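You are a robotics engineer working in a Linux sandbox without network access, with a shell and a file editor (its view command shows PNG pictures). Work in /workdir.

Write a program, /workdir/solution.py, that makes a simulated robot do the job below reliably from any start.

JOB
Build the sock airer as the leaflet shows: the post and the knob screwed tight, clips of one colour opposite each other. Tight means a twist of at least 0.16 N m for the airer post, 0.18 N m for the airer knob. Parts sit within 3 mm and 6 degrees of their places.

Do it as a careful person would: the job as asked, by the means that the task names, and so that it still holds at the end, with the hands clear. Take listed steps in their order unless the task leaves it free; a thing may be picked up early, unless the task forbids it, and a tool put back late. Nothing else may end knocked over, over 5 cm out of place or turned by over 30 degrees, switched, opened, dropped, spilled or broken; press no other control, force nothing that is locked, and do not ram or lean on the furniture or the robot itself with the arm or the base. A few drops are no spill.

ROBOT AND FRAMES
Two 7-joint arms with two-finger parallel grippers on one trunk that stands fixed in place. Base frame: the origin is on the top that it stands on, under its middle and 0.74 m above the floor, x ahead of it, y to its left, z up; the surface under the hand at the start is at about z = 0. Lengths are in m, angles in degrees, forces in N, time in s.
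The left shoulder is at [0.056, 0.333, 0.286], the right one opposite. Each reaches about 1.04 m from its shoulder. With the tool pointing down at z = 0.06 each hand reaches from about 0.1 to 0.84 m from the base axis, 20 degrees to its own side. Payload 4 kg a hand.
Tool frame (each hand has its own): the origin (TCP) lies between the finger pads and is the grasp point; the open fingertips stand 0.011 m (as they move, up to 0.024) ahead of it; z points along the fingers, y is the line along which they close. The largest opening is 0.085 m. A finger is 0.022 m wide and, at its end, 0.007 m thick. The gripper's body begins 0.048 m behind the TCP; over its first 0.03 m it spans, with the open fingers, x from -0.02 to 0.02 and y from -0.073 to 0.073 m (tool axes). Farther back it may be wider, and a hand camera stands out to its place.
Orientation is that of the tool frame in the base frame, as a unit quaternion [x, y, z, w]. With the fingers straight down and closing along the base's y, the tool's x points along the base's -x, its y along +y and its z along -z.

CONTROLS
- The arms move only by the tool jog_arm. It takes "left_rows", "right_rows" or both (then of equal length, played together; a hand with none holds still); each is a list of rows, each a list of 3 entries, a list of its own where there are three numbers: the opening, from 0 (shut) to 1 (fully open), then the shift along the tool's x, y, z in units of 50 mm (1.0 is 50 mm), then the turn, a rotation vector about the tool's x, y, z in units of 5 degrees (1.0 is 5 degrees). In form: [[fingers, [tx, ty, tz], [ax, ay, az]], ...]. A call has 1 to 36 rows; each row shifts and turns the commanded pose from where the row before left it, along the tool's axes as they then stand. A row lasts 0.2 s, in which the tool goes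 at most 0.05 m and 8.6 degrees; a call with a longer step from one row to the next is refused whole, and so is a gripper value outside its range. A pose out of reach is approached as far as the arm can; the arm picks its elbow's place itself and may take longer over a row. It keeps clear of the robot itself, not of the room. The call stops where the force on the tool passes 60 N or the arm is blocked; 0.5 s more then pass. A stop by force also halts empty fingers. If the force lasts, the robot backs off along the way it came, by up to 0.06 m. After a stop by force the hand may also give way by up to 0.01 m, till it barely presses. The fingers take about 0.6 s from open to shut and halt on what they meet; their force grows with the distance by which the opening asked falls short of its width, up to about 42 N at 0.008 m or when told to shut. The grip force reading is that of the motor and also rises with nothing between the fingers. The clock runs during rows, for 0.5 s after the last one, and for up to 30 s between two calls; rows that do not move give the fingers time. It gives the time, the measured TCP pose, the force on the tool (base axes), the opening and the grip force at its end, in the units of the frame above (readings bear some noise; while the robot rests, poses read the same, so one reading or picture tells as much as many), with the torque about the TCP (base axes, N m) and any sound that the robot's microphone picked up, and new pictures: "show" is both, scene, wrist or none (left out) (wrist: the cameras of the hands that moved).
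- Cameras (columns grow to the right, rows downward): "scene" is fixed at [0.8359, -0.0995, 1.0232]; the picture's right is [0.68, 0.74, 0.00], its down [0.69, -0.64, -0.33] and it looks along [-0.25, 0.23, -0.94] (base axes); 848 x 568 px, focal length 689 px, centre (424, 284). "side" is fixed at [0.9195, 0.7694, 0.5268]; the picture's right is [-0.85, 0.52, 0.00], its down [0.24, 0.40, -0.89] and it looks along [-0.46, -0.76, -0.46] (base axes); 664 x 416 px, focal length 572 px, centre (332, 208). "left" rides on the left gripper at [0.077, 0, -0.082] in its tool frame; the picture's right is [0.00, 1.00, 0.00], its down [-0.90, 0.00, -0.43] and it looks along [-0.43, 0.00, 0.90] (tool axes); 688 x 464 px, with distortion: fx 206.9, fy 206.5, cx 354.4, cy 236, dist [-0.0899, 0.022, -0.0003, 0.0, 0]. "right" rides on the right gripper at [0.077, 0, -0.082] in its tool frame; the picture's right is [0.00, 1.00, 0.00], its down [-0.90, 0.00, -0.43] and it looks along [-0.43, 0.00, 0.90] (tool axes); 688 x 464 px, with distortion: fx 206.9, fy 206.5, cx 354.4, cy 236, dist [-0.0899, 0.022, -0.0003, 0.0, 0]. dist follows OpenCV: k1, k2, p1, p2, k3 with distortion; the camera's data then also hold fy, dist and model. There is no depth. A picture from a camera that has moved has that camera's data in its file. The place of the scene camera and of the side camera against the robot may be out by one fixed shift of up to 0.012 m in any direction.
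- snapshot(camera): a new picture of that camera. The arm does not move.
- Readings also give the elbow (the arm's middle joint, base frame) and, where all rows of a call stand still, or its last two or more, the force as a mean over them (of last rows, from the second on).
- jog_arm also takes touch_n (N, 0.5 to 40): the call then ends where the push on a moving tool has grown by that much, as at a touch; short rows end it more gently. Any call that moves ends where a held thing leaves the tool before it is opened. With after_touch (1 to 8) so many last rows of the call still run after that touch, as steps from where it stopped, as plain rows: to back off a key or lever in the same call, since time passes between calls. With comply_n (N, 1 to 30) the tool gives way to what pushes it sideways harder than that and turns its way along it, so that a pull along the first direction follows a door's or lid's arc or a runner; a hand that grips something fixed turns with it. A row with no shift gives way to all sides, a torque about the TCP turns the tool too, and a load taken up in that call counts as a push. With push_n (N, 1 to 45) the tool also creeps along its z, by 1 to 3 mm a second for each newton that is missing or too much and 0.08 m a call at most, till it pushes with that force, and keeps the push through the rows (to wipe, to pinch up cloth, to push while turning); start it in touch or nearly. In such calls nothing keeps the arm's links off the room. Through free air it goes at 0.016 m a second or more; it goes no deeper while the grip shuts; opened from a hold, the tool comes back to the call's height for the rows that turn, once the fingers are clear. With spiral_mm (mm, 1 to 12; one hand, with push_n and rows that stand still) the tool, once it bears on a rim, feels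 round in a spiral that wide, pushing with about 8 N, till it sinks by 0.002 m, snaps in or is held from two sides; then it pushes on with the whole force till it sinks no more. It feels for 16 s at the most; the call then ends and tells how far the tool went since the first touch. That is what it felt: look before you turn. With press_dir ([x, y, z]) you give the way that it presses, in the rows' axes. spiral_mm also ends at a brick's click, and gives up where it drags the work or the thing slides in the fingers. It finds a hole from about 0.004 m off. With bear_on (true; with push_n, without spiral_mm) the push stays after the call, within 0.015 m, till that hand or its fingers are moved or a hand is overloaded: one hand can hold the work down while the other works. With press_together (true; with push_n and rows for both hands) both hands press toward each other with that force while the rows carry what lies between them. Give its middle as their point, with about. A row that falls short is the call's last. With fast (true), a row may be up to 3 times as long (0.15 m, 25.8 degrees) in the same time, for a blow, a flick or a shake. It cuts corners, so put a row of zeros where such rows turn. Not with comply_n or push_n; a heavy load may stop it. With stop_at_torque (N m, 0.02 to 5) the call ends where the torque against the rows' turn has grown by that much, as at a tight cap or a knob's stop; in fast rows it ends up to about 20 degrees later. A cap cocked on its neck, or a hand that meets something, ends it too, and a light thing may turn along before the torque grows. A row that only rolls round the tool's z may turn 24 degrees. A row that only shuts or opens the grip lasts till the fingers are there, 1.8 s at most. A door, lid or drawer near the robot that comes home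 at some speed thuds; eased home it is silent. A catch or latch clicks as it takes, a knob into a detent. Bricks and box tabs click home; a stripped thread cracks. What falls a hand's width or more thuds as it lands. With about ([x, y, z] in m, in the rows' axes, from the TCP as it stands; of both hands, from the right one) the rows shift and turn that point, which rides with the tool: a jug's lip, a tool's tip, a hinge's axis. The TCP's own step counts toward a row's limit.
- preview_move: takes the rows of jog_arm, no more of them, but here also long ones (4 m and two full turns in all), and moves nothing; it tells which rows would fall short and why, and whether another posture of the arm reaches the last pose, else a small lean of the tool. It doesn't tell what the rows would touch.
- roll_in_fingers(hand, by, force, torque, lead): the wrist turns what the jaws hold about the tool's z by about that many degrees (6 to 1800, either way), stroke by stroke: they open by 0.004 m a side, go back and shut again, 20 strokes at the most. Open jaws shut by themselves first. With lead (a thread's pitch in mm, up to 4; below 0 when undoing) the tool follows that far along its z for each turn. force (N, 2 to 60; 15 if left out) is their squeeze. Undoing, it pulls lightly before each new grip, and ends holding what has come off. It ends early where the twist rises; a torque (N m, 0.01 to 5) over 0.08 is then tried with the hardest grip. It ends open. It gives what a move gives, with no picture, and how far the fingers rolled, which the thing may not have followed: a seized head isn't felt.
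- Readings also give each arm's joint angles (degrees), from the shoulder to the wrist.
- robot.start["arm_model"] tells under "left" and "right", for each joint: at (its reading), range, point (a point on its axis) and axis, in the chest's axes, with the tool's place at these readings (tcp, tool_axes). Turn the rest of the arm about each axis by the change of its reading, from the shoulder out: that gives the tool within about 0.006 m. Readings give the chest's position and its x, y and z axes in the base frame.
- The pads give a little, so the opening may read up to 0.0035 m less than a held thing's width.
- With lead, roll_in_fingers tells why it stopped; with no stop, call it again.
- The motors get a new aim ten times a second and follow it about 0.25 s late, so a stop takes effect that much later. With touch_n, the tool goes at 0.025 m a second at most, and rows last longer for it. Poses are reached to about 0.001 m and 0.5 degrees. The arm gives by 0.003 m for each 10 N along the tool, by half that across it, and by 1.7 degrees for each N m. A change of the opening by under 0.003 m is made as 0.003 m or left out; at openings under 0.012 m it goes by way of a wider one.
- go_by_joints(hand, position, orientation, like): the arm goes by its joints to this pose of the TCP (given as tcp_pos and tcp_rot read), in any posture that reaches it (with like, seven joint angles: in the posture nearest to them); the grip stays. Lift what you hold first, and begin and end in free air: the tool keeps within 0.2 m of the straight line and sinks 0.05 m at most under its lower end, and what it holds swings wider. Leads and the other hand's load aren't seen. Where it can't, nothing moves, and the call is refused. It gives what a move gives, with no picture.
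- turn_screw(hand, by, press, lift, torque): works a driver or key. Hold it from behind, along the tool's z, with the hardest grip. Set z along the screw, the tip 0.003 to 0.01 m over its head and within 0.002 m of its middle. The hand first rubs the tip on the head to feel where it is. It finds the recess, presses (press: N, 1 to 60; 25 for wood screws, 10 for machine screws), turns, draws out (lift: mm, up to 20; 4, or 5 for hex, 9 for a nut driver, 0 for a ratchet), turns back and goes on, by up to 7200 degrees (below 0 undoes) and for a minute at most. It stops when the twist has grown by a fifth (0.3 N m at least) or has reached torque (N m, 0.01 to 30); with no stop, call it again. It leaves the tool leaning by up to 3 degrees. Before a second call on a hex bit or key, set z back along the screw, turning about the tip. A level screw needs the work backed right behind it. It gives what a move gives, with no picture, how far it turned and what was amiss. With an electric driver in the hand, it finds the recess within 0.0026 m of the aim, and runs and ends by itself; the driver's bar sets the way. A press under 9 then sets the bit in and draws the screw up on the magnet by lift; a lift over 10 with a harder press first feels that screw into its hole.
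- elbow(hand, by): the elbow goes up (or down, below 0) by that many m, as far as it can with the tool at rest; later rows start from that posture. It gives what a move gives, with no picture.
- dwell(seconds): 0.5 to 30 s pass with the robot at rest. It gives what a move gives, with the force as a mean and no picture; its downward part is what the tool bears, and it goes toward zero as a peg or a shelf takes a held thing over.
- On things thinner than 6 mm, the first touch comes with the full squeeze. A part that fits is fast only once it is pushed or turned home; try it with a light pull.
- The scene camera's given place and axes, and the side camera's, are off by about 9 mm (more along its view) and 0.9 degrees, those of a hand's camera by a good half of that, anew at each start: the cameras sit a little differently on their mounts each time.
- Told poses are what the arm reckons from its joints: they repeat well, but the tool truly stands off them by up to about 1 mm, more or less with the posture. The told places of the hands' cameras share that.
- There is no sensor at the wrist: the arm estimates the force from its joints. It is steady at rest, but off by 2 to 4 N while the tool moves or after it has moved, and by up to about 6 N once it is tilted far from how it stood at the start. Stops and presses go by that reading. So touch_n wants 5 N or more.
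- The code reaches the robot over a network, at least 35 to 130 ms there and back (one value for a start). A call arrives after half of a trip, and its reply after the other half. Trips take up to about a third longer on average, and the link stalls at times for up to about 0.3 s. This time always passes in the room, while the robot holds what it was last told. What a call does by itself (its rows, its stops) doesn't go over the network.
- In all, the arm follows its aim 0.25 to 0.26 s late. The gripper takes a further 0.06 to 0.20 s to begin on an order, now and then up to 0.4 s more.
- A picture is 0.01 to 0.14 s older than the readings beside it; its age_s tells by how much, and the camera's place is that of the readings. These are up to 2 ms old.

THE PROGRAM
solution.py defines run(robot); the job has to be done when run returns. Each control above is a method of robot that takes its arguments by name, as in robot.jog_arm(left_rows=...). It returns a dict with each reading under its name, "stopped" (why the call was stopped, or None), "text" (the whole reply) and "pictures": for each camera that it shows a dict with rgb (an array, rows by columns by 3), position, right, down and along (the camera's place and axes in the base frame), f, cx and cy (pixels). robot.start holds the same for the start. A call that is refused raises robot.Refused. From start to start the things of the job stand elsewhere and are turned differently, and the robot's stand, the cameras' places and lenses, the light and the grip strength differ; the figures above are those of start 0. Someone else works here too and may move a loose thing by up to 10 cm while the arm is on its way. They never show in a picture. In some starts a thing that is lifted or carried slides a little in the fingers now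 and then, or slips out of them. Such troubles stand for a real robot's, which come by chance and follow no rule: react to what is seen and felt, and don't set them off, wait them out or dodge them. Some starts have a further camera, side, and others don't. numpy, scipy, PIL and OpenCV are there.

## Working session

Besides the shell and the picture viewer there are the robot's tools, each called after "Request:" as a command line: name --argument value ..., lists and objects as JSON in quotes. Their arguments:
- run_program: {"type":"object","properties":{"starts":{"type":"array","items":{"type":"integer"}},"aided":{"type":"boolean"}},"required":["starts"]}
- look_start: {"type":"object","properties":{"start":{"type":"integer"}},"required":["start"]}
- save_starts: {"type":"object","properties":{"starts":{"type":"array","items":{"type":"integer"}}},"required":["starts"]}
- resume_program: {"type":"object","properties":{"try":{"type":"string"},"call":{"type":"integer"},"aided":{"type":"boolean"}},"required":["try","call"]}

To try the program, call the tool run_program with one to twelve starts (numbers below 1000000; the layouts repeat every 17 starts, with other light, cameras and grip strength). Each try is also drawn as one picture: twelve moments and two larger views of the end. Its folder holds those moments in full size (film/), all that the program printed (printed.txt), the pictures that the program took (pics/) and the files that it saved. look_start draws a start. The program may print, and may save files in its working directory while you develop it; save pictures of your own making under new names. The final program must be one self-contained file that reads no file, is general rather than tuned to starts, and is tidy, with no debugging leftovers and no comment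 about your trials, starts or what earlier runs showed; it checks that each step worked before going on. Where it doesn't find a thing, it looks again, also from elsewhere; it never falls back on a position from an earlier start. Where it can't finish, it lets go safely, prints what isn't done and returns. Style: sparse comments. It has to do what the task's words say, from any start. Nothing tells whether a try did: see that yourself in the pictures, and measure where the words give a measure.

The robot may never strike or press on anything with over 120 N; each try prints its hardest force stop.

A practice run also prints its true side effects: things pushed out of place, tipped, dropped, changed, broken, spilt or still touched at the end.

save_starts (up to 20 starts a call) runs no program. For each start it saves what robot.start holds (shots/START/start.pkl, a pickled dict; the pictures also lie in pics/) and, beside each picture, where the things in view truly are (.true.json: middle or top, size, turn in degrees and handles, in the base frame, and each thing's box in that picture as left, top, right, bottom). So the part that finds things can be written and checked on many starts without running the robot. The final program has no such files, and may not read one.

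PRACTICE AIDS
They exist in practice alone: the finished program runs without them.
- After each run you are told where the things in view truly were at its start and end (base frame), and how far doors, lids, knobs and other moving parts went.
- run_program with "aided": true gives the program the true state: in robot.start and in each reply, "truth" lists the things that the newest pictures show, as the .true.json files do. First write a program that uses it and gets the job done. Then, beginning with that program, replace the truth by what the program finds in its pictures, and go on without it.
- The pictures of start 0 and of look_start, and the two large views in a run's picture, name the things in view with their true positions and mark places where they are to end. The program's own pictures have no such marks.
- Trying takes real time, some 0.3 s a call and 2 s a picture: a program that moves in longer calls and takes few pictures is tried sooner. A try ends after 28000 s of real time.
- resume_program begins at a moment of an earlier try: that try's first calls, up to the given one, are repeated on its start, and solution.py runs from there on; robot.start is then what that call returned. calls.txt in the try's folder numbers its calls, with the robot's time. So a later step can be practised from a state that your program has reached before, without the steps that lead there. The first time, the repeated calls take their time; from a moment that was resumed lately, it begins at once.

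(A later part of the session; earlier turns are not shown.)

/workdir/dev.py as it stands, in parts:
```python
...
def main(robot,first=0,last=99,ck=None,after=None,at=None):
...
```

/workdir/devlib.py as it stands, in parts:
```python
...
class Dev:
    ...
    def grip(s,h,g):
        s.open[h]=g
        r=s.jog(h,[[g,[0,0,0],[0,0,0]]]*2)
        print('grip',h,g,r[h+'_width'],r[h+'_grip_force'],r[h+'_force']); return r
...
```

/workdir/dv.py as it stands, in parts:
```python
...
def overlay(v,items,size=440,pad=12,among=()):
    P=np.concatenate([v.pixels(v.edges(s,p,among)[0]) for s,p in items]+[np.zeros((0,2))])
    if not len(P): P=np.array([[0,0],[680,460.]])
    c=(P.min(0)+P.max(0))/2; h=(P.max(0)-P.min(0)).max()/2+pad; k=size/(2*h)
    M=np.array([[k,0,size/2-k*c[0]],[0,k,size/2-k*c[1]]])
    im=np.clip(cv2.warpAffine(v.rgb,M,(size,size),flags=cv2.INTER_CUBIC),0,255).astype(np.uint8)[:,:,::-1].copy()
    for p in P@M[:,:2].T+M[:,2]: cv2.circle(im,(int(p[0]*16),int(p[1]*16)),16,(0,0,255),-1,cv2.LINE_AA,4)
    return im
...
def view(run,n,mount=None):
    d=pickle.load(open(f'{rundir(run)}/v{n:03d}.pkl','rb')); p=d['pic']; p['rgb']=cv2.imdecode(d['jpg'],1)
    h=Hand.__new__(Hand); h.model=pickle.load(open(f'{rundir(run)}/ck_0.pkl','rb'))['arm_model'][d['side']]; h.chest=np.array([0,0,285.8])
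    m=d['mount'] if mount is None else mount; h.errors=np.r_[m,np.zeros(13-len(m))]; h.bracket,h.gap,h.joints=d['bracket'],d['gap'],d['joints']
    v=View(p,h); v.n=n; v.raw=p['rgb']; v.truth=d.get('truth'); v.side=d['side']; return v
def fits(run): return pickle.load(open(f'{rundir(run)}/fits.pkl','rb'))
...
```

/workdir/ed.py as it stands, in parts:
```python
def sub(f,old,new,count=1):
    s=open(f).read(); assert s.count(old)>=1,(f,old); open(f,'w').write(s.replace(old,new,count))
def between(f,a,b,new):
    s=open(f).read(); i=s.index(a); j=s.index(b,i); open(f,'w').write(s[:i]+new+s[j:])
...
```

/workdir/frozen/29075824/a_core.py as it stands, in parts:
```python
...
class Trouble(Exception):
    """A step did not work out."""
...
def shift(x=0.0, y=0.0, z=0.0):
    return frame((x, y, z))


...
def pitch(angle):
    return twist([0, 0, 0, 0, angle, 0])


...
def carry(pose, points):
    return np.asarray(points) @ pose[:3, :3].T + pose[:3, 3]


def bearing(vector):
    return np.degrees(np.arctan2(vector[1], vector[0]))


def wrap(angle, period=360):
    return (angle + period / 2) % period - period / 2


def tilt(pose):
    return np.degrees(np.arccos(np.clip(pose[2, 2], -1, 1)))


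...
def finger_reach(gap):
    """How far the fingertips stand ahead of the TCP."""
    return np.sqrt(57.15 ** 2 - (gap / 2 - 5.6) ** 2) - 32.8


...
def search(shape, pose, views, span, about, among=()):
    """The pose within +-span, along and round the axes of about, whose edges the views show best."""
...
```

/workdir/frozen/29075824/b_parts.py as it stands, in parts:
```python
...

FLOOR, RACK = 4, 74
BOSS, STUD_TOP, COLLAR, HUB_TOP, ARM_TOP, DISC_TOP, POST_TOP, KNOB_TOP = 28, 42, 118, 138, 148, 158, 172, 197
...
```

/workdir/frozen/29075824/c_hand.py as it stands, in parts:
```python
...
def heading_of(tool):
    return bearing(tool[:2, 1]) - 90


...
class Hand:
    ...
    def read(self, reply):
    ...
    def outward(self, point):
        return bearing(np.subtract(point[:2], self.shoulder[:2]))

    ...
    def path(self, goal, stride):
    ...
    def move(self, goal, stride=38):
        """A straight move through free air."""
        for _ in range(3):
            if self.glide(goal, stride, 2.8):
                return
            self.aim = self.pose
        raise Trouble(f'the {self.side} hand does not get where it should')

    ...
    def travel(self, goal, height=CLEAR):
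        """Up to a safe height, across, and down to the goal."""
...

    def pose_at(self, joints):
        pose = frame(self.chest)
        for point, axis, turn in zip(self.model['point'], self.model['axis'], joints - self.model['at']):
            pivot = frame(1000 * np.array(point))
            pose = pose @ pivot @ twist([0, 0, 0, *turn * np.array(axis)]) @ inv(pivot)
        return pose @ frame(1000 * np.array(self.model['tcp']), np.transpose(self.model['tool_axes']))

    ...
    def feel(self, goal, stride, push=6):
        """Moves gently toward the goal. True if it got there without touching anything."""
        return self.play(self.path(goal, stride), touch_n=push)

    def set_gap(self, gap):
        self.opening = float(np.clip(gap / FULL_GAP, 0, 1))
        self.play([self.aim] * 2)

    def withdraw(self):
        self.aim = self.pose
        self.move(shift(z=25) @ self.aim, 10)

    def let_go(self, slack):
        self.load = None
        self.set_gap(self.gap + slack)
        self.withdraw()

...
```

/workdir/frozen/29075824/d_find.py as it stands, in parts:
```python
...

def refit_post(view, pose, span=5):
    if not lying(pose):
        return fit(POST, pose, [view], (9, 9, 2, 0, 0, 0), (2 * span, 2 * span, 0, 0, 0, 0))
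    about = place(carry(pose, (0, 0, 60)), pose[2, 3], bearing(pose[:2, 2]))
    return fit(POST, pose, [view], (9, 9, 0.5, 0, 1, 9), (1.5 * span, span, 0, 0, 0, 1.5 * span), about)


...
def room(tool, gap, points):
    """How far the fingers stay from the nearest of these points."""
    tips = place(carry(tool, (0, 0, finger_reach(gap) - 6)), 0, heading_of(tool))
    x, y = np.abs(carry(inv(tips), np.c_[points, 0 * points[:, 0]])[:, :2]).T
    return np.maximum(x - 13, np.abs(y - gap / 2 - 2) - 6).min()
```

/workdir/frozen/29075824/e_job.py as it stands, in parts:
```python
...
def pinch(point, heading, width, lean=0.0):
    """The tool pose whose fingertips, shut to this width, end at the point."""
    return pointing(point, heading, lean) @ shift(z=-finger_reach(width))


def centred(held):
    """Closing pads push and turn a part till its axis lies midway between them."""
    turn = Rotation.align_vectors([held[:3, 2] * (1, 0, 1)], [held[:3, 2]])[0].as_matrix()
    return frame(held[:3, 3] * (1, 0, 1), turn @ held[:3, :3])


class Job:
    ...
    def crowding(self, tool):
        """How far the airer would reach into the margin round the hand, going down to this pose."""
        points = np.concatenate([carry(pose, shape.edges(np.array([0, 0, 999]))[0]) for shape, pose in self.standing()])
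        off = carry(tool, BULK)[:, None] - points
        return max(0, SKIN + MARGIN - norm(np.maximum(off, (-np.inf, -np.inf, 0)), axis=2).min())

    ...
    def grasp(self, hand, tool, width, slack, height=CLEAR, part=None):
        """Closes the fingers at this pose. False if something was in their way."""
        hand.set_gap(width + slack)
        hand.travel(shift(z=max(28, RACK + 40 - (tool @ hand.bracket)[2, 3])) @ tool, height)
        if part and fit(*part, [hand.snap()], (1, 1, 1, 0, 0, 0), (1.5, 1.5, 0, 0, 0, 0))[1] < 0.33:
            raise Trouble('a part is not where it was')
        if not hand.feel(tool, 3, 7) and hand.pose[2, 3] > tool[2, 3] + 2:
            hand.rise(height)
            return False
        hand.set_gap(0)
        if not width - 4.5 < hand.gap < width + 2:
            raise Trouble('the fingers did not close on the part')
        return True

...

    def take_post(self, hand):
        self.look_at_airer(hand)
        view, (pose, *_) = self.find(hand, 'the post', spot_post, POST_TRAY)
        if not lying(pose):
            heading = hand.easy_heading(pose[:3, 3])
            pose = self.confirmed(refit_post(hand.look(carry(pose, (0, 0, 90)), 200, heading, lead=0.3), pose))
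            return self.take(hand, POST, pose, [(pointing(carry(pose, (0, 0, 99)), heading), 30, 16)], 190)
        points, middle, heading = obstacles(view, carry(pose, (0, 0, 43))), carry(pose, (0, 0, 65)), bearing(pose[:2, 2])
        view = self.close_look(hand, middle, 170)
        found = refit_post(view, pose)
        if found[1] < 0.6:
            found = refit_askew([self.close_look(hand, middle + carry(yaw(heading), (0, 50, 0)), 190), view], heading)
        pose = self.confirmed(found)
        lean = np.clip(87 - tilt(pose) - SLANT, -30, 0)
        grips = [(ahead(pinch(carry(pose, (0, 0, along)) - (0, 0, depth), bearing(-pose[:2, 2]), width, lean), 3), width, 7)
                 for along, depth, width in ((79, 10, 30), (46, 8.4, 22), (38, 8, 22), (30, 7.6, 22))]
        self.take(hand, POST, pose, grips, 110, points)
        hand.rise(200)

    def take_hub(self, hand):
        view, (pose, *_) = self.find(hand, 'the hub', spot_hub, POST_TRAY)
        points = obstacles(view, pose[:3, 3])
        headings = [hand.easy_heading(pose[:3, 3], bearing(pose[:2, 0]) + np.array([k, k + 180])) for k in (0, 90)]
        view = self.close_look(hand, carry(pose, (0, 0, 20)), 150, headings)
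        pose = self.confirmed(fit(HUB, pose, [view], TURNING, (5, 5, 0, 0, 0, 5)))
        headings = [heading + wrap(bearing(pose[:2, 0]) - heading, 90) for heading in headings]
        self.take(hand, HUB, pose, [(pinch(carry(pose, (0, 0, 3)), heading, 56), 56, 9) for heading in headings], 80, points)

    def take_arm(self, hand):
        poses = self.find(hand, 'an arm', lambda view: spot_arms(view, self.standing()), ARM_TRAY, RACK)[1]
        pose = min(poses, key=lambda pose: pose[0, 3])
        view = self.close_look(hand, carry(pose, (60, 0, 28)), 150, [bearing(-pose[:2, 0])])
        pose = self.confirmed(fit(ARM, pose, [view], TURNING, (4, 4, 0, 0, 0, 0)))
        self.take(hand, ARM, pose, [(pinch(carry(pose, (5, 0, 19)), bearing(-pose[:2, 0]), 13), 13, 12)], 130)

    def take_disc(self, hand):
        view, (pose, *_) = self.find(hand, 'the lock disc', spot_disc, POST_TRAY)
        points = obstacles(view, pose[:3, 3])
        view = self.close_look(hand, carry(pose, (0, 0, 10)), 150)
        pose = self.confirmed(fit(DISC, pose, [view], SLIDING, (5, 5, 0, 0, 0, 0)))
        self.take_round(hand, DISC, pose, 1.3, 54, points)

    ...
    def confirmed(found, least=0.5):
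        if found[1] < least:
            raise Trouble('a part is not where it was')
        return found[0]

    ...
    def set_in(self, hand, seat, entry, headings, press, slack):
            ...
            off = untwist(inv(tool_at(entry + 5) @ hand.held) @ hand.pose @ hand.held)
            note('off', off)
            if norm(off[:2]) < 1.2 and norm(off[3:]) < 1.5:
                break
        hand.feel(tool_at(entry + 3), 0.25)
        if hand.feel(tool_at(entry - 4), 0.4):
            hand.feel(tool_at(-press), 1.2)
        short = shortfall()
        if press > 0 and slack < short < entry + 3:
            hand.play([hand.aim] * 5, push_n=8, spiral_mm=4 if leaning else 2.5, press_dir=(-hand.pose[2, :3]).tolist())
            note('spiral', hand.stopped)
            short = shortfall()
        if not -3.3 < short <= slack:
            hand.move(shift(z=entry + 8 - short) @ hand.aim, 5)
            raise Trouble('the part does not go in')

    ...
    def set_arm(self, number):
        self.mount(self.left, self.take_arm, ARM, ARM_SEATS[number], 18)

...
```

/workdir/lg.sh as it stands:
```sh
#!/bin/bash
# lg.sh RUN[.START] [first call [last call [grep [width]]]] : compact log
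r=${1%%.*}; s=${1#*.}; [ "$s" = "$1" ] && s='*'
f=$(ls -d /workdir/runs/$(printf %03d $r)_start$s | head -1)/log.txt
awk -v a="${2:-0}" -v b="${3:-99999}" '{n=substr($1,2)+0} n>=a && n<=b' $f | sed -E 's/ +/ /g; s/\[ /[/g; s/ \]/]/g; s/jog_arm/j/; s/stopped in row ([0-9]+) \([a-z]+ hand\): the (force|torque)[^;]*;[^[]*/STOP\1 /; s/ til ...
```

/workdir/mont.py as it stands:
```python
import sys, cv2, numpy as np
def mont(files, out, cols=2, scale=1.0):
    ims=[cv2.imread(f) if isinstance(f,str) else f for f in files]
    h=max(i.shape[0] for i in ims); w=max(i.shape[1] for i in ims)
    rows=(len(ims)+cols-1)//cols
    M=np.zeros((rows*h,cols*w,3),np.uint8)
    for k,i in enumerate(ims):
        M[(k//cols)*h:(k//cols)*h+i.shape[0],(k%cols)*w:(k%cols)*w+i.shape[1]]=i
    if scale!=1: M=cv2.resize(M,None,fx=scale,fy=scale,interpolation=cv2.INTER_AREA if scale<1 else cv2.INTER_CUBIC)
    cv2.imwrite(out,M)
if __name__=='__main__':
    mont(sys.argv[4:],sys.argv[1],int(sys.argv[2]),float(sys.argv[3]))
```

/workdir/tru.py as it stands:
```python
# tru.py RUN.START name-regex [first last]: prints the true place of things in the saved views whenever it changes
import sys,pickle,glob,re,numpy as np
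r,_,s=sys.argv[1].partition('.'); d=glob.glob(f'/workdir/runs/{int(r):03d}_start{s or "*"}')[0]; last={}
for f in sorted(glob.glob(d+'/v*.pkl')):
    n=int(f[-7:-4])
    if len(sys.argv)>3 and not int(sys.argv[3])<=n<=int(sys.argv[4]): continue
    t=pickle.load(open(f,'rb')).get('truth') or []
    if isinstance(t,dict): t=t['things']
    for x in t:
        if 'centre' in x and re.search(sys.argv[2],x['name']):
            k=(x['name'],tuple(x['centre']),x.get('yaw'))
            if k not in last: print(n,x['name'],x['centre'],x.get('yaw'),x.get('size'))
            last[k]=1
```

```bash
cd /workdir && ./lg.sh 42.155 0 9999 'STEP|NOTE|mount' 250 | sed -n '/STEP 5/,/STEP 10/p' | sed 's/fit HUB.*mount/mount/' | cut -c1-128 | head -48
```

```text
[251 t451 p48] STEP 5 finding the hub again
[277 t485 p55] mount [2.81 -1.57 -3.85 -0.43 -0.52 0.42 -0. -0.01 -0. 0.01 -0.12 -0.07 0.]
[277 t485 p55] STEP 6 setting arm 1
[302 t522 p60] NOTE off [0.2 -0.22 -0. -0.01 -0.54 -0.02]
[307 t532 p61] NOTE depth 12.58 [-0.42 -0.55] 0.24
[308 t536 p61] NOTE spiral stopped in row 5 (left hand): it sank and bears again, or is held from two sides; the commanded pose 
[310 t537 p62] NOTE depth -4.75 [1.75 -0.29] 0.14
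[311 t540 p62] NOTE TROUBLE the part does not go in
[324 t556 p64] NOTE off [0.18 -0.77 0.59 -0.3 0.17 -0.15]
[329 t568 p65] NOTE depth -4.65 [0.4 0.18] 0.15
[330 t571 p65] NOTE TROUBLE the part does not go in
[343 t586 p67] NOTE off [0.17 0.62 0.25 0.01 -0.03 0.55]
[348 t599 p68] NOTE depth -4.35 [1.36 -0.84] 0.06
[349 t602 p68] NOTE TROUBLE the part does not go in
[362 t617 p70] NOTE off [-0.71 -0.94 0.37 0.03 0.18 -0.19]
[367 t630 p71] NOTE depth -4.68 [1.23 0.06] 0.16
[368 t633 p71] NOTE TROUBLE the part does not go in
[381 t649 p73] NOTE off [0.56 0.57 1.04 0.01 0. 0.78]
[386 t662 p74] NOTE depth -4.66 [1.4 0.09] 0.09
[387 t664 p74] NOTE TROUBLE the part does not go in
[400 t680 p76] NOTE off [-0.24 -0.12 0.23 -0.02 0.08 0.48]
[405 t692 p77] NOTE depth -4.45 [0.86 -0.58] 0.12
[406 t695 p77] NOTE TROUBLE the part does not go in
[419 t711 p79] NOTE off [0.58 0.07 0.88 -0.01 0.16 0.04]
[424 t724 p80] NOTE depth -4.72 [0.45 -0.81] 0.09
[425 t726 p80] NOTE TROUBLE the part does not go in
[438 t742 p82] NOTE off [0.45 -0.15 0.71 0.09 0.08 0.23]
[443 t755 p83] NOTE depth -4.52 [0.72 -0.4] 0.09
[444 t757 p83] NOTE TROUBLE the part does not go in
[457 t774 p85] NOTE off [0.11 -0.53 0.42 0.07 0.29 -0.06]
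[462 t786 p86] NOTE depth -1.16 [0.55 1.21] 0.64
[468 t792 p87] NOTE sits -3.88 0.43 0.86
[468 t792 p87] STEP 7 setting arm 2
[493 t830 p92] NOTE off [-0.18 -0.31 0.62 0.17 -0.46 0.64]
[498 t843 p93] NOTE depth -0.04 [-0.24 0.03] 0.20
[504 t849 p94] NOTE sits -4.96 2.29 0.95
[504 t849 p94] STEP 8 setting arm 3
[529 t889 p99] NOTE off [0.5 -0.34 1.09 -0. 0.35 1.38]
[534 t902 p100] NOTE depth -0.12 [0.01 0.06] 0.20
[540 t910 p101] NOTE sits -2.81 0.82 0.98
[540 t910 p101] STEP 9 setting arm 4
[565 t946 p106] NOTE off [0.06 -0.22 0.75 0.09 0.13 -0.54]
[570 t959 p107] NOTE depth -0.31 [0.74 0.25] 0.18
[576 t966 p108] NOTE sits -2.44 0.84 0.90
[576 t966 p108] STEP 10 setting the lock disc
```

```bash
cd /workdir && ./lg.sh 42.155 277 332 'fit (ARM|HUB)|touch|spiral' 170 | sed -E 's/ F \[/ F[/; s/Tz.* w / w /; s/ q \[.*\]//' | cut -c1-125 | awk '!/fit/||$7>0.55' | tail -42; python3 tru.py 42.155 'airer arm$' 58 66 | tail -12
```

```text
[281 t491 p56] fit ARM [56] 0.98 [563.16 193.49 55.88] hd 90.53 d [-1.26 1.59 -0.12 0. 0. 0.53]
[281 t491 p56] fit ARM [56] 0.92 [507.71 192.93 55.92] hd 90.59 d [-1.82 0.04 -0.08 0. 0. 0.59]
[281 t491 p56] fit ARM [56] 0.56 [506.82 281.59 56.02] hd -89.35 d [6.16 -0.93 0.02 0. 0. 0.65]
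[285 t498 p57] fit ARM [57] 0.96 [395.12 191.98 55.65] hd 90.48 d [-0.16 0.29 -0.33 0. 0. -0.13]
[290 t502 p58] fit ARM [58] 0.95 [394.88 191.75 55.29] hd 90.48 d [-0.23 0.24 -0.35 0. 0. -0.]
[291 t505 p58] j l 10 {'touch_n': 7} [395.9 197. 98.8] F[0.0, -1.3, 1.7]  w 24.80 
[297 t514 p59] fit ARM [59] 0.68 [401.09 -17.42 196.04] tilt 0.29 hd 3.64 d [-0.58 -0.37 -0.21 -0.07 0.22 -0.66]
[297 t514 p59] fit ARM [59] 0.70 [400.96 -17.48 195.98] tilt 0.77 hd 3.69 d [-0.72 -0.41 -0.27 -0.05 0.71 -0.61]
[297 t514 p59] fit ARM [59] 0.75 [402.14 -17.15 192.04] tilt 1.89 hd 3.49 d [0.48 -0.17 -4.21 -0.03 -1.95 -0.8]
[297 t514 p59] fit HUB [59] 0.93 [461.53 -13.36 117.66] hd 4.61 d [-0.31 -0.76 -0.34 0. 0. 0.05]
[300 t520 p59] j l 10 {'touch_n': 6} [485.6 -11.9 189.9] F[-0.5, -0.1, 1.0]  w 12.70 
[302 t522 p60] fit ARM [60] 0.83 [479.79 -12.13 143.] tilt 0.54 hd 4.43 d [0.17 0.21 0.08 0.05 -0.41 -0.04]
[302 t522 p60] fit ARM [60] 0.87 [480.09 -12.01 142.2] tilt 1.17 hd 4.37 d [0.47 0.3 -0.71 0.04 -1.04 -0.11]
[302 t522 p60] fit ARM [60] 0.87 [480.09 -12.01 142.2] tilt 1.17 hd 4.37 d [0.47 0.3 -0.71 0.04 -1.04 -0.11]
[302 t522 p60] fit HUB [60] 0.77 [461.81 -13.16 118.2] hd 4.45 d [0.3 0.18 0.2 0. 0. -0.16]
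[302 t522 p60] fit HUB [59, 60] 0.84 [461.63 -13.32 117.83] hd 4.72 d [0.1 0.04 -0.17 0. 0. 0.27]
[303 t524 p60] j l 9 {'touch_n': 6} [485.9 -11.7 188.1] F[0.1, -0.9, 0.7]  w 12.70 
[304 t529 p60] j l 18 {'touch_n': 6} [485.3 -11.5 181.6] F[1.5, -1.2, 1.4]  w 12.70 
[305 t530 p60] j l 16 {'touch_n': 6} [486.2 -11.5 179.5] F[1.0, 0.5, 2.0]  w 12.70 STOP5 
[307 t532 p61] fit ARM [61] 0.84 [479.31 -12.6 132.56] tilt 0.24 hd 4.52 d [0.06 -0.04 -0.07 0.02 -0.12 0.09]
[307 t532 p61] fit ARM [61] 0.87 [479.54 -12.58 131.87] tilt 0.68 hd 4.52 d [0.28 -0.03 -0.77 0.02 -0.61 0.09]
[307 t532 p61] fit ARM [61] 0.87 [479.54 -12.58 131.87] tilt 0.68 hd 4.52 d [0.28 -0.03 -0.77 0.02 -0.61 0.09]
[308 t536 p61] j l 5 {'push_n': 8, 'spiral_mm': 2.5} [487.5 -11.5 162.5] F[-0.7, 0.0, 3.2]  w 12.70 stopped in row 5 (left ha
[308 t536 p61] NOTE spiral stopped in row 5 (left hand): it sank and bears again, or is held from two sides; the commanded po
[310 t537 p62] fit ARM [62] 0.78 [481.27 -12.12 115.25] tilt 0.14 hd 4.57 d [0.08 -0.07 0.15 0.01 -0.12 0.05]
[310 t537 p62] fit ARM [62] 0.82 [481.61 -11.89 114.18] tilt 0.71 hd 4.44 d [0.44 0.13 -0.92 0.01 -0.88 -0.08]
[310 t537 p62] fit ARM [62] 0.82 [481.61 -11.89 114.18] tilt 0.71 hd 4.44 d [0.44 0.13 -0.92 0.01 -0.88 -0.08]
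[319 t548 p63] fit ARM [63] 0.81 [403.34 -17.8 194.25] tilt 0.26 hd 4.53 d [0.53 0.04 -0.18 -0.02 -0.3 -0.03]
[319 t548 p63] fit ARM [63] 0.82 [403.47 -17.78 194.08] tilt 0.49 hd 4.53 d [0.66 0.05 -0.35 -0.01 -0.54 -0.03]
[319 t548 p63] fit ARM [63] 0.82 [403.47 -17.78 194.08] tilt 0.49 hd 4.53 d [0.66 0.05 -0.35 -0.01 -0.54 -0.03]
[319 t548 p63] fit HUB [63] 0.89 [462.16 -13.73 117.78] hd 4.78 d [0.5 -0.46 -0.22 0. 0. 0.32]
[322 t554 p63] j l 10 {'touch_n': 6} [486.6 -12.3 190.4] F[-0.6, 0.7, 1.9]  w 12.70 
[324 t556 p64] fit ARM [64] 0.88 [480.3 -12.92 143.59] tilt 0.34 hd 4.55 d [-0.47 0.09 -0.04 0.02 0.18 -0.03]
[324 t556 p64] fit HUB [64] 0.75 [462.04 -13.42 118.11] hd 4.70 d [-0.09 0.33 0.11 0. 0. -0.08]
[324 t556 p64] fit HUB [64] 0.75 [462.04 -13.42 118.11] hd 4.70 d [-0.09 0.33 0.11 0. 0. -0.08]
[324 t556 p64] fit HUB [63, 64] 0.84 [462.12 -13.64 118.13] hd 4.91 d [-0.03 0.1 0.13 0. 0. 0.22]
[325 t559 p64] j l 11 {'touch_n': 6} [486.3 -11.4 188.5] F[-0.1, 0.2, 0.9]  w 12.70 
[326 t563 p64] j l 18 {'touch_n': 6} [486.1 -11.1 180.7] F[0.5, -0.8, 1.3]  w 12.70 
[327 t567 p64] j l 16 {'touch_n': 6} [486.8 -11.4 162.6] F[0.2, -0.2, 1.5]  w 12.70 
[329 t568 p65] fit ARM [65] 0.79 [480.47 -11.86 115.35] tilt 0.15 hd 4.62 d [-0.04 -0.11 0.07 0.02 0.06 0.07]
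[329 t568 p65] fit ARM [65] 0.85 [480.77 -11.69 114.39] tilt 0.70 hd 4.52 d [0.26 0.04 -0.88 0.02 -0.59 -0.03]
[329 t568 p65] fit ARM [65] 0.85 [480.77 -11.69 114.39] tilt 0.70 hd 4.52 d [0.26 0.04 -0.88 0.02 -0.59 -0.03]
58 airer arm [0.562, 0.24, 0.07] 91.0 [0.105, 0.028, 0.028]
58 airer arm [0.506, 0.239, 0.07] 91.0 [0.105, 0.028, 0.028]
58 airer arm [0.45, 0.239, 0.07] 91.0 [0.105, 0.028, 0.028]
58 airer arm [0.394, 0.238, 0.07] 91.0 [0.105, 0.028, 0.028]
59 airer arm [0.447, -0.014, 0.211] 4.0 [0.105, 0.028, 0.028]
60 airer arm [0.525, -0.009, 0.16] 5.0 [0.105, 0.028, 0.028]
61 airer arm [0.524, -0.009, 0.15] 5.0 [0.105, 0.028, 0.028]
62 airer arm [0.526, -0.008, 0.132] 5.0 [0.105, 0.028, 0.028]
63 airer arm [0.448, -0.014, 0.211] 5.0 [0.105, 0.028, 0.028]
66 airer arm [0.448, -0.015, 0.211] 5.0 [0.105, 0.028, 0.028]
```

```bash
cd /workdir && python3 dv.py 42.155 60 61 62 65 -65 86
```

```text
(no output)
```

View /workdir/view/a.png

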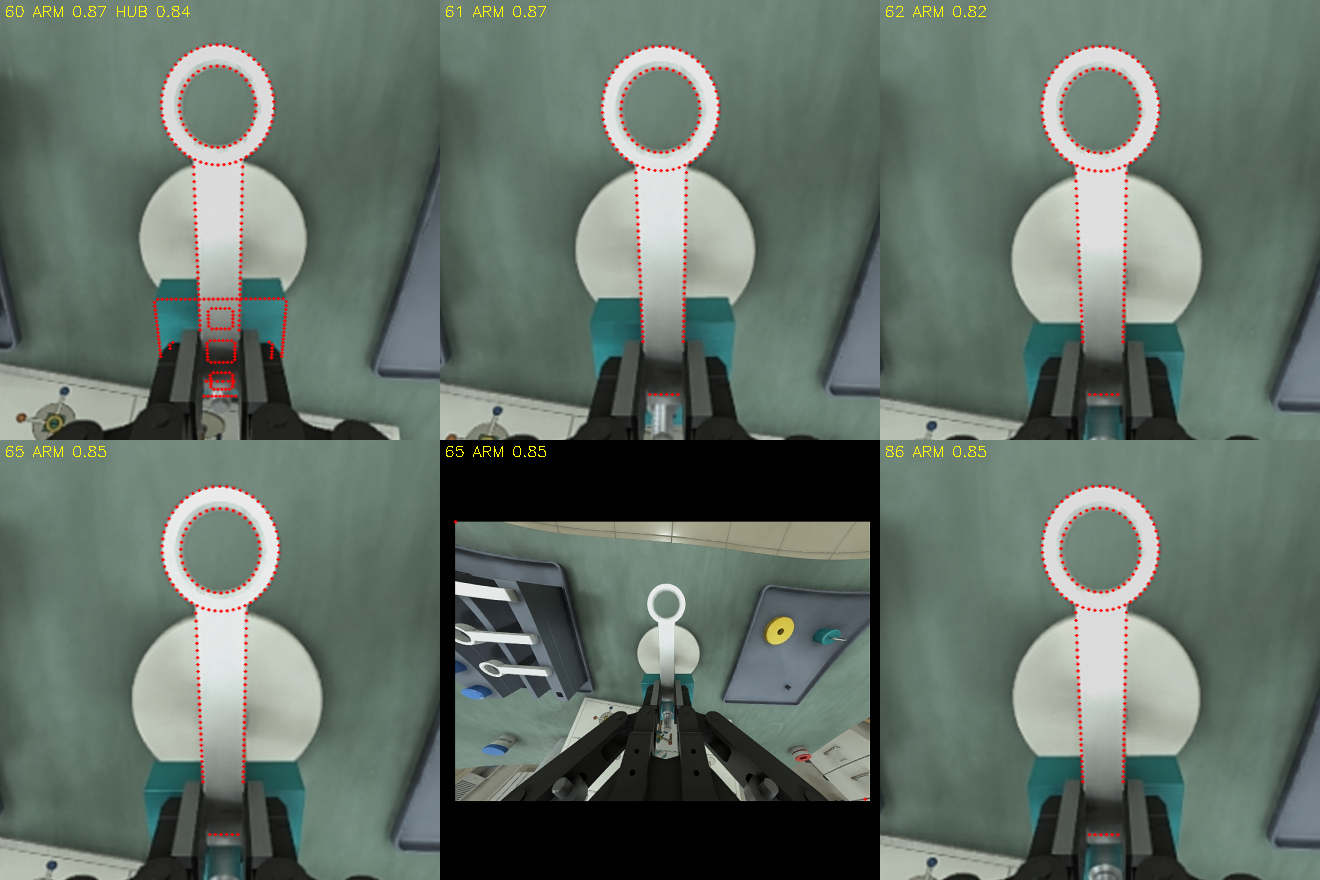

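```bash
cd /workdir && cat > t_depth.py <<'E'
import glob,re,collections,sys
import numpy as np
d=collections.defaultdict(list); tr=collections.Counter()
for f in sorted(glob.glob('runs/0[3-9]*_start*/log.txt')):
    if int(f[5:8])<int(sys.argv[1]): continue
    step=None; L=open(f).read().split('\n'); last=None; sp=0
    for l in L:
        m=re.search(r'STEP (\d+) (.*)',l)
        if m: step=re.sub(r' \d','',m.group(2))
        m=re.search(r'NOTE depth (\S+)',l)
        if m: last=float(m.group(1))
        if 'NOTE spiral' in l: sp=1
        if last is not None and re.search('NOTE (sits|TROUBLE)',l):
            d[step].append((last,sp,'TROUBLE' in l,f[6:8]+'.'+f[14:-8])); last=None; sp=0
        m=re.search(r'TROUBLE (.{0,34})',l)
        if m and f[5:8] not in('041','042'): tr[step,m.group(1)]+=1
for s,v in d.items():
    ok=[x[0] for x in v if not x[2]]
    print(s,len(v),'spirals',sum(x[1] for x in v),np.percentile(ok,[0,2,10,50,90,98,100]).round(1),'bad',[(x[0],x[3]) for x in v if x[2]][:10])
for k,n in tr.items(): print(n,k)
E
python3 t_depth.py 36
```

```text
setting the post on the foot 46 spirals 2 [-2.1 -1.7 -1.4 -0.6  0.4  0.7  0.7] bad []
setting the hub 42 spirals 5 [-0.6 -0.5 -0.4  0.1  0.6  0.8  1. ] bad []
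setting arm 180 spirals 10 [-3.  -1.2 -0.7 -0.4  0.   0.3  1.5] bad [(-4.75, '42.155'), (-4.65, '42.155'), (-4.35, '42.155'), (-4.68, '42.155'), (-4.66, '42.155'), (-4.45, '42.155'), (-4.72, '42.155'), (-4.52, '42.155')]
setting the lock disc 40 spirals 0 [-0.6 -0.5 -0.4 -0.   0.5  0.7  1.2] bad []
setting the knob 39 spirals 3 [-1.7 -1.4 -1.  -0.4  0.2  1.8  2.2] bad []
hanging clip 132 spirals 0 [-3.3 -1.1  0.2  0.8  1.4  2.9  4.1] bad [(-3.7, '40.126')]
2 ('setting the lock disc', 'a part is not where it was')
1 ('setting the hub', 'a part is not where it was')
3 ('setting the post on the foot', 'the part has left the right hand')
1 ('tightening the knob', 'the right hand was stopped: stoppe')
5 ('tightening the knob', 'the airer is not where it was')
1 ('setting arm', 'a part is not where it was')
1 ('setting arm', 'an arm is nowhere to be seen')
1 ('hanging clip', 'the part has left the left hand')
4 ('hanging clip', 'the left hand was stopped: stopped')
1 ('hanging clip', 'the orange clip is nowhere to be s')
1 ('hanging clip', 'the part does not go in')
```

```bash
cd /workdir && ./lg.sh 42.158 400 9999 'fit (HUB)|NOTE' 110 | tail -5;  ./lg.sh 42.151 600 9999 'fit (DISC)|NOTE' 110 | tail -5; ./lg.sh 42.148 780 9999 'fit (KNOB)|NOTE T' 110 | tail -4; sed -n 97,99p runs/042_start153/calls.txt | cut -c1-150
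```

```text
[434 t684 p91] fit HUB [91] 0.16 [515.01 9.2 119.01] tilt 0.21 hd 7.50 d [0.22 0.3 1.01 -0.15 0.15 -1.72]
[434 t684 p91] NOTE sits 1.01 0.21 0.16
[438 t688 p92] fit HUB [92] 0.74 [469.43 -148.31 4.34] hd 18.07 d [-1.31 -2.52 0.34 0. 0. 18.07]
[442 t693 p93] fit HUB [93] 0.47 [469.75 -148.38 4.54] hd 17.80 d [0.29 -0.16 0.2 0. 0. -0.26]
[442 t693 p93] NOTE TROUBLE a part is not where it was
[623 t992 p134] NOTE sits -2.12 0.19 0.34
[627 t997 p135] fit DISC [135] 0.45 [353.36 -36.22 0.12] hd 0.00 d [-5.14 3.03 0.12 0. 0. 0.]
[630 t1001 p136] fit DISC [136] 0.51 [352.3 -35.71 0.15] hd 0.00 d [-5.45 3.54 0.15 0. 0. 0.]
[634 t1006 p137] fit DISC [137] 0.29 [355.62 -39.18 0.25] hd 0.00 d [3.33 -3.47 0.1 0. 0. 0.]
[634 t1006 p137] NOTE TROUBLE a part is not where it was
[857 t1287 p196] fit KNOB [196] 0.02 [480.91 65.61 160.94] tilt 0.09 hd 10.82 d [0.01 0.12 -0.06 -0.09 0.01 0.
[860 t1289 p197] fit KNOB [197] 0.18 [480.48 64.97 161.98] tilt 0.47 hd 10.82 d [-0.33 -0.4 0.98 0.16 -0.44 -0
[883 t1323 p204] fit KNOB [204] 0.68 [460.75 145.22 -0.07] hd 0.00 d [-1.25 -1.53 -0.07 0. 0. 0.]
[883 t1323 p204] NOTE TROUBLE the fingers find no room beside the part
97 142.8 s jog_arm
98 147.2 s jog_arm
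99 148.3 s jog_arm
```

```bash
cd /workdir && cat > t_askew2.py <<'E'
from dv import *
import time
ims=[]
def refit_flat(view, shape, pose, turn):
    found=[]
    for rise,side in itertools.product((5,11),range(0,360,45)):
        guess=shift(z=rise)@pose@yaw(side)@pitch(12)@yaw(-side)
        found.append(fit(shape,guess,[view],(6,6,6,9,9,turn),(7,7,4,0,0,turn)))
    return max(found,key=lambda i:i[1])
for run,b,S,turn,nm in (('42.158',93,HUB,5,'airer hub'),('42.151',137,DISC,0,'lock disc')):
    V=view(run,b)
    pose=[f for f in fits(run) if f[1]==[b]][0][4]
    t=time.time(); p,s=refit_flat(V,S,pose,turn)
    print(run,round(s,2),p[:3,3],round(tilt(p),1),round(time.time()-t,1),[x['centre'] for x in V.truth if x['name']==nm and 'centre' in x])
    ims.append(overlay(V,[(S,p)],400,50))
V=view('42.148',204); ims.append(overlay(V,[],400,50))
mont(ims,'view/a.png',3)
E
python3 t_askew2.py
```

```text
42.158 1.0 [ 469.94 -144.73    9.83] 10.9 2.3 [[0.471, -0.148, 0.02]]
42.151 1.0 [356.44 -40.35   9.63] 14.6 0.6 [[0.356, -0.04, 0.013]]
```

View /workdir/view/a.png

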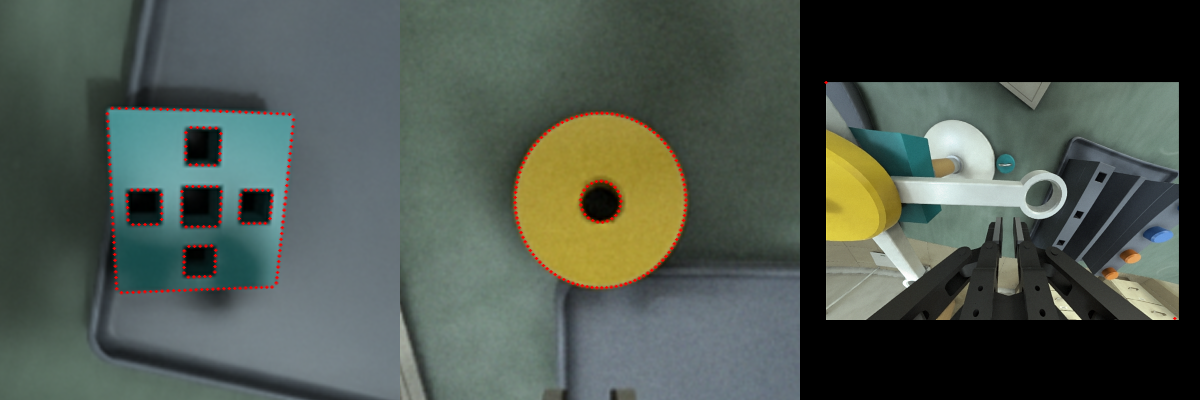

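```bash
cd /workdir && python3 - <<'E'
from ed import *
sub(D,'''def refit_post(view''','''def refit_flat(view, shape, pose, turn=0):
    """A flat part lies on the floor, unless it has fallen with one side onto a rim."""
    found, least = fit(shape, pose, [view], (6, 6, 0.5, 0, 0, turn), (5, 5, 0, 0, 0, turn)), 0.85
    for rise, side in itertools.product((5, 11), range(0, 360, 45)) if found[1] < 0.7 else ():
        guess = shift(z=rise) @ pose @ yaw(side) @ pitch(12) @ yaw(-side)
        tipped = fit(shape, guess, [view], (6, 6, 6, 9, 9, turn), (7, 7, 4, 0, 0, turn))
        if tipped[1] > least:
            found, least = tipped, tipped[1]
    return found


def refit_post(view''')
sub(B,"FLOOR, RACK = 4, 74","FLOOR, RIM, RACK = 4, 17, 74")
between(E,"        if not hand.feel(tool, 3, 7) and hand.pose[2, 3] > tool[2, 3] + 2:","    def take_post",'''        if hand.feel(tool, 3, 7) or hand.pose[2, 3] < tool[2, 3] + 2:
            hand.set_gap(0)
            if hand.gap < width - 4.5:
                raise Trouble('the fingers did not close on the part')
            if hand.gap < width + 2:
                return True
            hand.let_go(slack)
        hand.rise(height)
        return False

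    def nudge(self, hand, tool, gap, points):
        """Pushes a part away from the tray's wall, with the fingertips just above the rim."""
        tool = shift(z=max(0, RIM + 4 - carry(tool, (0, 0, finger_reach(gap)))[2])) @ tool
        goal = max((tool @ shift(y=-18), tool @ shift(y=18)),
                   key=lambda goal: norm(points - goal[:2, 3], axis=1).min() - self.crowding(goal))
        hand.set_gap(gap)
        hand.travel(hand.above(tool))
        if hand.feel(tool, 3, 7):
            hand.feel(goal, 1.5)
        hand.withdraw()

    def take(self, hand, shape, pose, grips, height, points=None):
        """Takes a part by the first of the grips (tool, width, slack) that has room among these points."""
        grips = ranked = [grip for grip in grips if self.crowding(grip[0]) <= MARGIN]
        if points is not None:
            ranked = sorted(grips, key=lambda grip: self.crowding(grip[0]) - min(1.5, room(grip[0], grip[1] + grip[2], points)))
        for tool, width, slack in ranked[:3]:
            brushes = max(map(self.crowding, hand.path(tool, 38))) > self.crowding(tool) + 5
            if self.grasp(hand, tool, width, slack, CLEAR if brushes else height, (shape, pose)):
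                hand.load, hand.held, hand.width, hand.source = shape, centred(inv(hand.pose) @ pose), hand.gap, hand.pose
                return hand.move(shift(z=25) @ hand.aim, 8)
        if grips and points is not None:
            self.nudge(hand, grips[0][0], grips[0][1] + 12, points)
        raise Trouble('the fingers find no room beside the part')

    def take_round(self, hand, shape, pose, depth, width, points):
        headings = hand.outward(pose[:3, 3]) + np.arange(60, 301, 30)
        headings = sorted(headings, key=lambda heading: abs(wrap(heading - heading_of(hand.pose))))
        grips = [(pose @ pinch((0, 0, depth), heading - bearing(pose[:2, 0]), width), width, 10) for heading in headings]
        self.take(hand, shape, pose, grips, 80, points)

''')
sub(E,"hand.travel(shift(z=max(28, RACK + 40 - (tool @ hand.bracket)[2, 3])) @ tool, height)","hand.travel(hand.above(tool), height)")
sub(C,'''    def pose_at(self, joints):''','''    def above(self, tool):
        """From where to feel the way down to a pose; up to there, the camera stays above the rack."""
        return shift(z=max(28, RACK + 40 - (tool @ self.bracket)[2, 3])) @ tool

    def pose_at(self, joints):''')
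between(E,"        pose = self.confirmed(fit(HUB, pose, [view], TURNING","    def take_arm",'''        pose = self.confirmed(refit_flat(view, HUB, pose, 5))
        turns = 90 * np.round((np.array(headings) - bearing(pose[:2, 0])) / 90)
        self.take(hand, HUB, pose, [(pose @ pinch((0, 0, 3), turn, 56), 56, 9) for turn in turns], 80, points)

''')
sub(E,'''        pose = self.confirmed(fit(DISC, pose, [view], SLIDING, (5, 5, 0, 0, 0, 0)))
        self.take_round(hand, DISC, pose, 1.3, 54, points)''','''        self.take_round(hand, DISC, self.confirmed(refit_flat(view, DISC, pose)), 1.3, 54, points)''')
sub(E,"if press > 0 and slack < short < entry + 3:","if press > 0 and min(slack, 3) < short < entry + 3:")
sub(E,"if not -3.3 < short <= slack:","if short > slack or (hand.load is POST and short < -3.3):  # that deep, the post stands beside the stud")
sub(E,"ARM, ARM_SEATS[number], 18)","ARM, ARM_SEATS[number], 18, slack=6)")
E
cat > solution.py <<'E'
import sys
sys.path.insert(0,"/workdir")
import dev
def run(robot): dev.main(robot,1,1,ck='/workdir/runs/042_start153/ck_1.pkl',at=97)
E
sed -n '/def grasp/,/def nudge/p' src/e_job.py
```

```text
    def grasp(self, hand, tool, width, slack, height=CLEAR, part=None):
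        """Closes the fingers at this pose. False if something was in their way."""
        hand.set_gap(width + slack)
        hand.travel(hand.above(tool), height)
        if part and fit(*part, [hand.snap()], (1, 1, 1, 0, 0, 0), (1.5, 1.5, 0, 0, 0, 0))[1] < 0.33:
            raise Trouble('a part is not where it was')
        if hand.feel(tool, 3, 7) or hand.pose[2, 3] < tool[2, 3] + 2:
            hand.set_gap(0)
            if hand.gap < width - 4.5:
                raise Trouble('the fingers did not close on the part')
            if hand.gap < width + 2:
                return True
            hand.let_go(slack)
        hand.rise(height)
        return False

    def nudge(self, hand, tool, gap, points):
```

Request:
resume_program --try "042_start153" --call 97 --aided true

```text
start 153: the program ran to its end; ended at 326 s after 105 calls; force stops 0; side effects: none; picture: runs/043_start153/film.png
truly, at the start (base frame, m): airer foot middle [0.487, 0.071, 0.021], turned 154.0 degrees; airer hub middle [0.474, -0.193, 0.014], turned -112.0 degrees; airer arm middle [0.599, 0.263, 0.07], turned 86.0 degrees; orange sock clip middle [0.607, 0.364, 0.047], turned 86.0 degrees; airer arm middle [0.543, 0.267, 0.07], turned 86.0 degrees; blue sock clip middle [0.495, 0.372, 0.047], turned 86.0 degrees; airer arm middle [0.488, 0.271, 0.07], turned 86.0 degrees; orange sock clip middle [0.551, 0.368, 0.047], turned 86.0 degrees; airer arm middle [0.432, 0.275, 0.07], turned 86.0 degrees; blue sock clip middle [0.439, 0.376, 0.047], turned 86.0 degrees; lock disc middle [0.584, -0.175, 0.009], turned 90.0 degrees; airer post middle [0.521, -0.313, 0.019], turned 11.0 degrees; airer knob middle [0.584, -0.275, 0.023], turned 90.0 degrees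; sock airer leaflet middle [0.223, -0.043, 0.133], turned 94.0 degrees; airer post tray middle [0.524, -0.225, 0.009], turned 90.0 degrees; airer arm tray middle [0.518, 0.31, 0.037], turned 86.0 degrees
truly, at the end (base frame, m): airer foot middle [0.486, 0.071, 0.021], turned 154.0 degrees; airer hub middle [0.469, -0.191, 0.014], turned -110.0 degrees; airer arm middle [0.599, 0.263, 0.07], turned 86.0 degrees; orange sock clip middle [0.607, 0.364, 0.047], turned 86.0 degrees; airer arm middle [0.543, 0.267, 0.07], turned 86.0 degrees; blue sock clip middle [0.495, 0.372, 0.047], turned 86.0 degrees; airer arm middle [0.488, 0.271, 0.07], turned 86.0 degrees; orange sock clip middle [0.551, 0.368, 0.047], turned 86.0 degrees; airer arm middle [0.432, 0.275, 0.07], turned 86.0 degrees; blue sock clip middle [0.439, 0.376, 0.047], turned 86.0 degrees; lock disc middle [0.578, -0.167, 0.009], turned 93.0 degrees; airer post middle [0.486, 0.071, 0.105], turned -86.0 degrees; airer knob middle [0.578, -0.21, 0.023], turned 85.0 degrees; airer arm tray middle [0.518, 0.31, 0.037], turned 86.0 degrees; airer post tray middle [0.52, -0.221, 0.009], turned 93.0 degrees; sock airer leaflet middle [0.223, -0.043, 0.133], turned 94.0 degrees
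```

```bash
cd /workdir && ./lg.sh 43.153 0 9999 'NOTE|touch_n.: 7|FAIL' 150 | sed -E 's/ q \[[^]]*\]//' | cut -c1-120 | head -20; python3 tru.py 43.153 'airer post$' | head -4
```

```text
[116 t173 p4] j r 10 {'touch_n': 7} [520.8 -319.2 30.7] F [-0.2, -0.9, 1.1] Tz 0.23 w 36.70 
[126 t190 p5] j r 10 {'touch_n': 7} [552.8 -316.8 39.4] F [0.2, -0.1, 0.8] Tz 0.17 w 29.70 STOP10 
[133 t199 p6] j r 10 {'touch_n': 7} [560.6 -316.2 39.4] F [0.2, 0.0, 0.5] Tz 0.18 w 29.70 STOP10 
[139 t209 p6] j r 10 {'touch_n': 7} [520.6 -318.8 41.5] F [-0.6, -0.3, -0.5] Tz 0.17 w 42.40 
[141 t214 p6] NOTE TROUBLE the fingers find no room beside the part
[164 t255 p10] j r 10 {'touch_n': 7} [554.9 -306.8 32.5] F [0.3, 0.3, 4.1] Tz 0.17 w 29.70 
[184 t289 p14] NOTE off [0.25 0.03 -0.38 0.04 -0.01 0.03]
[189 t300 p15] NOTE depth -0.59 [0.05 0.04] 0.41
[202 t326 p16] NOTE sits -0.10 0.10 0.77
1 airer post [0.53, -0.317, 0.019] -84.0 [0.03, 0.03, 0.144]
7 airer post [0.531, -0.305, 0.019] -80.0 [0.03, 0.03, 0.144]
11 airer post [0.618, -0.04, 0.179] -87.0 [0.03, 0.03, 0.144]
12 airer post [0.458, -0.099, 0.18] -86.0 [0.03, 0.03, 0.144]
```

```bash
cd /workdir && ./lg.sh 42.158 0 9999 'STEP 4|NOTE (T|D)' 60 | sed -n '/STEP 4/,$p' | head -4;  ./lg.sh 42.151 0 9999 'STEP 10|NOTE (T|D)' 60 | sed -n '/STEP 10/,$p' | head -4
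```

```text
[209 t410 p43] STEP 4 setting the hub
[228 t436 p46] NOTE DROP [454. -77. 218.]
[228 t436 p46] NOTE TROUBLE the part has left the right hand
[252 t464 p51] NOTE TROUBLE a part is not where it was
[338 t614 p66] STEP 10 setting the lock disc
[362 t649 p70] NOTE DROP [441. 118. 215.]
[362 t649 p70] NOTE TROUBLE the part has left the right hand
[394 t689 p78] NOTE TROUBLE a part is not where it was
```

```bash
cd /workdir && ./lg.sh 42.158 228 236 ' j ' 70 | head -4; ./lg.sh 42.151 362 370 ' j ' 70 | head -4; cat > solution.py <<'E'
import sys
sys.path.insert(0,"/workdir")
import dev
def run(robot): dev.main(robot,4,4,ck='/workdir/runs/042_start158/ck_4.pkl',at=232)
E
```

```text
[228 t436 p46] j r 3 [455.4 -78.7 217.5] F [0.2, -2.4, 0.1] Tz 0.12 w 
[231 t440 p46] j r 2 [455.4 -78.8 217.5] F [0.2, -2.4, 0.1] Tz 0.10 w 
[232 t441 p46] j r 4 [455.6 -79.4 243.] F [1.0, -0.8, -0.1] Tz 0.02 w 
[233 t442 p46] j r 2 [455.5 -79.5 242.6] F [1.0, -0.8, -0.2] Tz 0.02 w
[362 t649 p70] j r 3 [440.9 116.7 214.6] F [0.1, -1.5, 2.4] Tz -0.26 w
[365 t653 p70] j r 2 [440.8 116.7 214.7] F [0.2, -1.5, 2.4] Tz -0.24 w
[366 t654 p70] j r 4 [441.2 116.8 240.2] F [-0.9, -0.6, -0.1] Tz -0.24
[367 t655 p70] j r 2 [441.2 116.8 240.] F [-0.9, -0.5, -0.1] Tz -0.27 
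```

Request:
resume_program --try "042_start158" --call 232 --aided true

```text
start 158: the program ran to its end; ended at 505 s after 37 calls; force stops 0; side effects: none; picture: runs/044_start158/film.png
truly, at the start (base frame, m): airer foot middle [0.516, 0.008, 0.021], turned 156.0 degrees; airer hub middle [0.478, -0.19, 0.014], turned -162.0 degrees; airer arm middle [0.608, 0.284, 0.07], turned 90.0 degrees; orange sock clip middle [0.608, 0.385, 0.047], turned 90.0 degrees; airer arm middle [0.552, 0.284, 0.07], turned 90.0 degrees; blue sock clip middle [0.496, 0.385, 0.047], turned 90.0 degrees; airer arm middle [0.496, 0.284, 0.07], turned 90.0 degrees; orange sock clip middle [0.552, 0.385, 0.047], turned 90.0 degrees; airer arm middle [0.44, 0.284, 0.07], turned 90.0 degrees; blue sock clip middle [0.44, 0.385, 0.047], turned 90.0 degrees; lock disc middle [0.601, -0.202, 0.009], turned 103.0 degrees; airer post middle [0.491, -0.322, 0.019], turned 18.0 degrees; airer knob middle [0.602, -0.272, 0.023], turned 94.0 degrees; airer arm tray middle [0.524, 0.325, 0.037], turned 90.0 degrees; sock airer leaflet middle [0.201, 0.05, 0.133], turned 92.0 degrees; airer post tray middle [0.538, -0.227, 0.009], turned 94.0 degrees
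truly, at the end (base frame, m): airer foot middle [0.516, 0.008, 0.021], turned 156.0 degrees; airer hub middle [0.516, 0.008, 0.128], turned -171.0 degrees; airer arm middle [0.608, 0.284, 0.07], turned 90.0 degrees; orange sock clip middle [0.608, 0.385, 0.047], turned 90.0 degrees; airer arm middle [0.552, 0.284, 0.07], turned 90.0 degrees; blue sock clip middle [0.496, 0.385, 0.047], turned 90.0 degrees; airer arm middle [0.496, 0.284, 0.07], turned 90.0 degrees; orange sock clip middle [0.552, 0.385, 0.047], turned 90.0 degrees; airer arm middle [0.44, 0.284, 0.07], turned 90.0 degrees; blue sock clip middle [0.44, 0.385, 0.047], turned 90.0 degrees; lock disc middle [0.601, -0.202, 0.009], turned 103.0 degrees; airer post middle [0.516, 0.008, 0.1], turned -173.0 degrees; airer knob middle [0.602, -0.272, 0.023], turned 94.0 degrees; airer post tray middle [0.538, -0.227, 0.009], turned 94.0 degrees; airer arm tray middle [0.524, 0.325, 0.037], turned 90.0 degrees; sock airer leaflet middle [0.201, 0.05, 0.133], turned 92.0 degrees
```

```bash
cd /workdir && ./lg.sh 44.158 0 9999 'NOTE|touch_n.: 7|FAIL|HUB.* (0.9|1.0)' 150 | sed -E 's/ q \[[^]]*\]//' | cut -c1-100 | tail -9; cat > solution.py <<'E'
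import sys
sys.path.insert(0,"/workdir")
import dev
def run(robot): dev.main(robot,10,10,ck='/workdir/runs/042_start151/ck_10.pkl',at=366)
E
```

```text
[241 t452 p2] fit HUB [2] 0.99 [470.07 -144.89 10.] tilt 11.14 hd 16.64 d [1.01 2.31 -5.96 2.25 5.92
[241 t452 p2] fit HUB [2] 0.99 [470.04 -144.89 10.] tilt 11.15 hd 16.66 d [1.81 1.98 -5.88 -1.09 -2.
[241 t452 p2] fit HUB [2] 0.99 [470.01 -144.92 9.96] tilt 11.07 hd 16.67 d [2.58 2.34 -5.46 2.46 -10
[246 t461 p3] fit HUB [3] 1.00 [469.95 -145.13 9.97] tilt 10.86 hd 16.68 d [-0.07 -0.11 0.14 -0. -0.
[247 t464 p3] j r 10 {'touch_n': 7} [471.6 -149.5 31.9] F [0.1, -1.1, 0.8] Tz -0.04 w 64.80 
[257 t479 p5] NOTE off [0.56 -0.16 0.27 -0.26 -0.24 0.1]
[263 t498 p6] NOTE depth 0.15 [0.08 0.61] 0.70
[269 t505 p7] fit HUB [7] 0.91 [515.13 8.8 116.43] tilt 0.43 hd 9.31 d [0.29 0.35 -1.57 -0.31 0.3 0.
[269 t505 p7] NOTE sits -1.57 0.43 0.91
```

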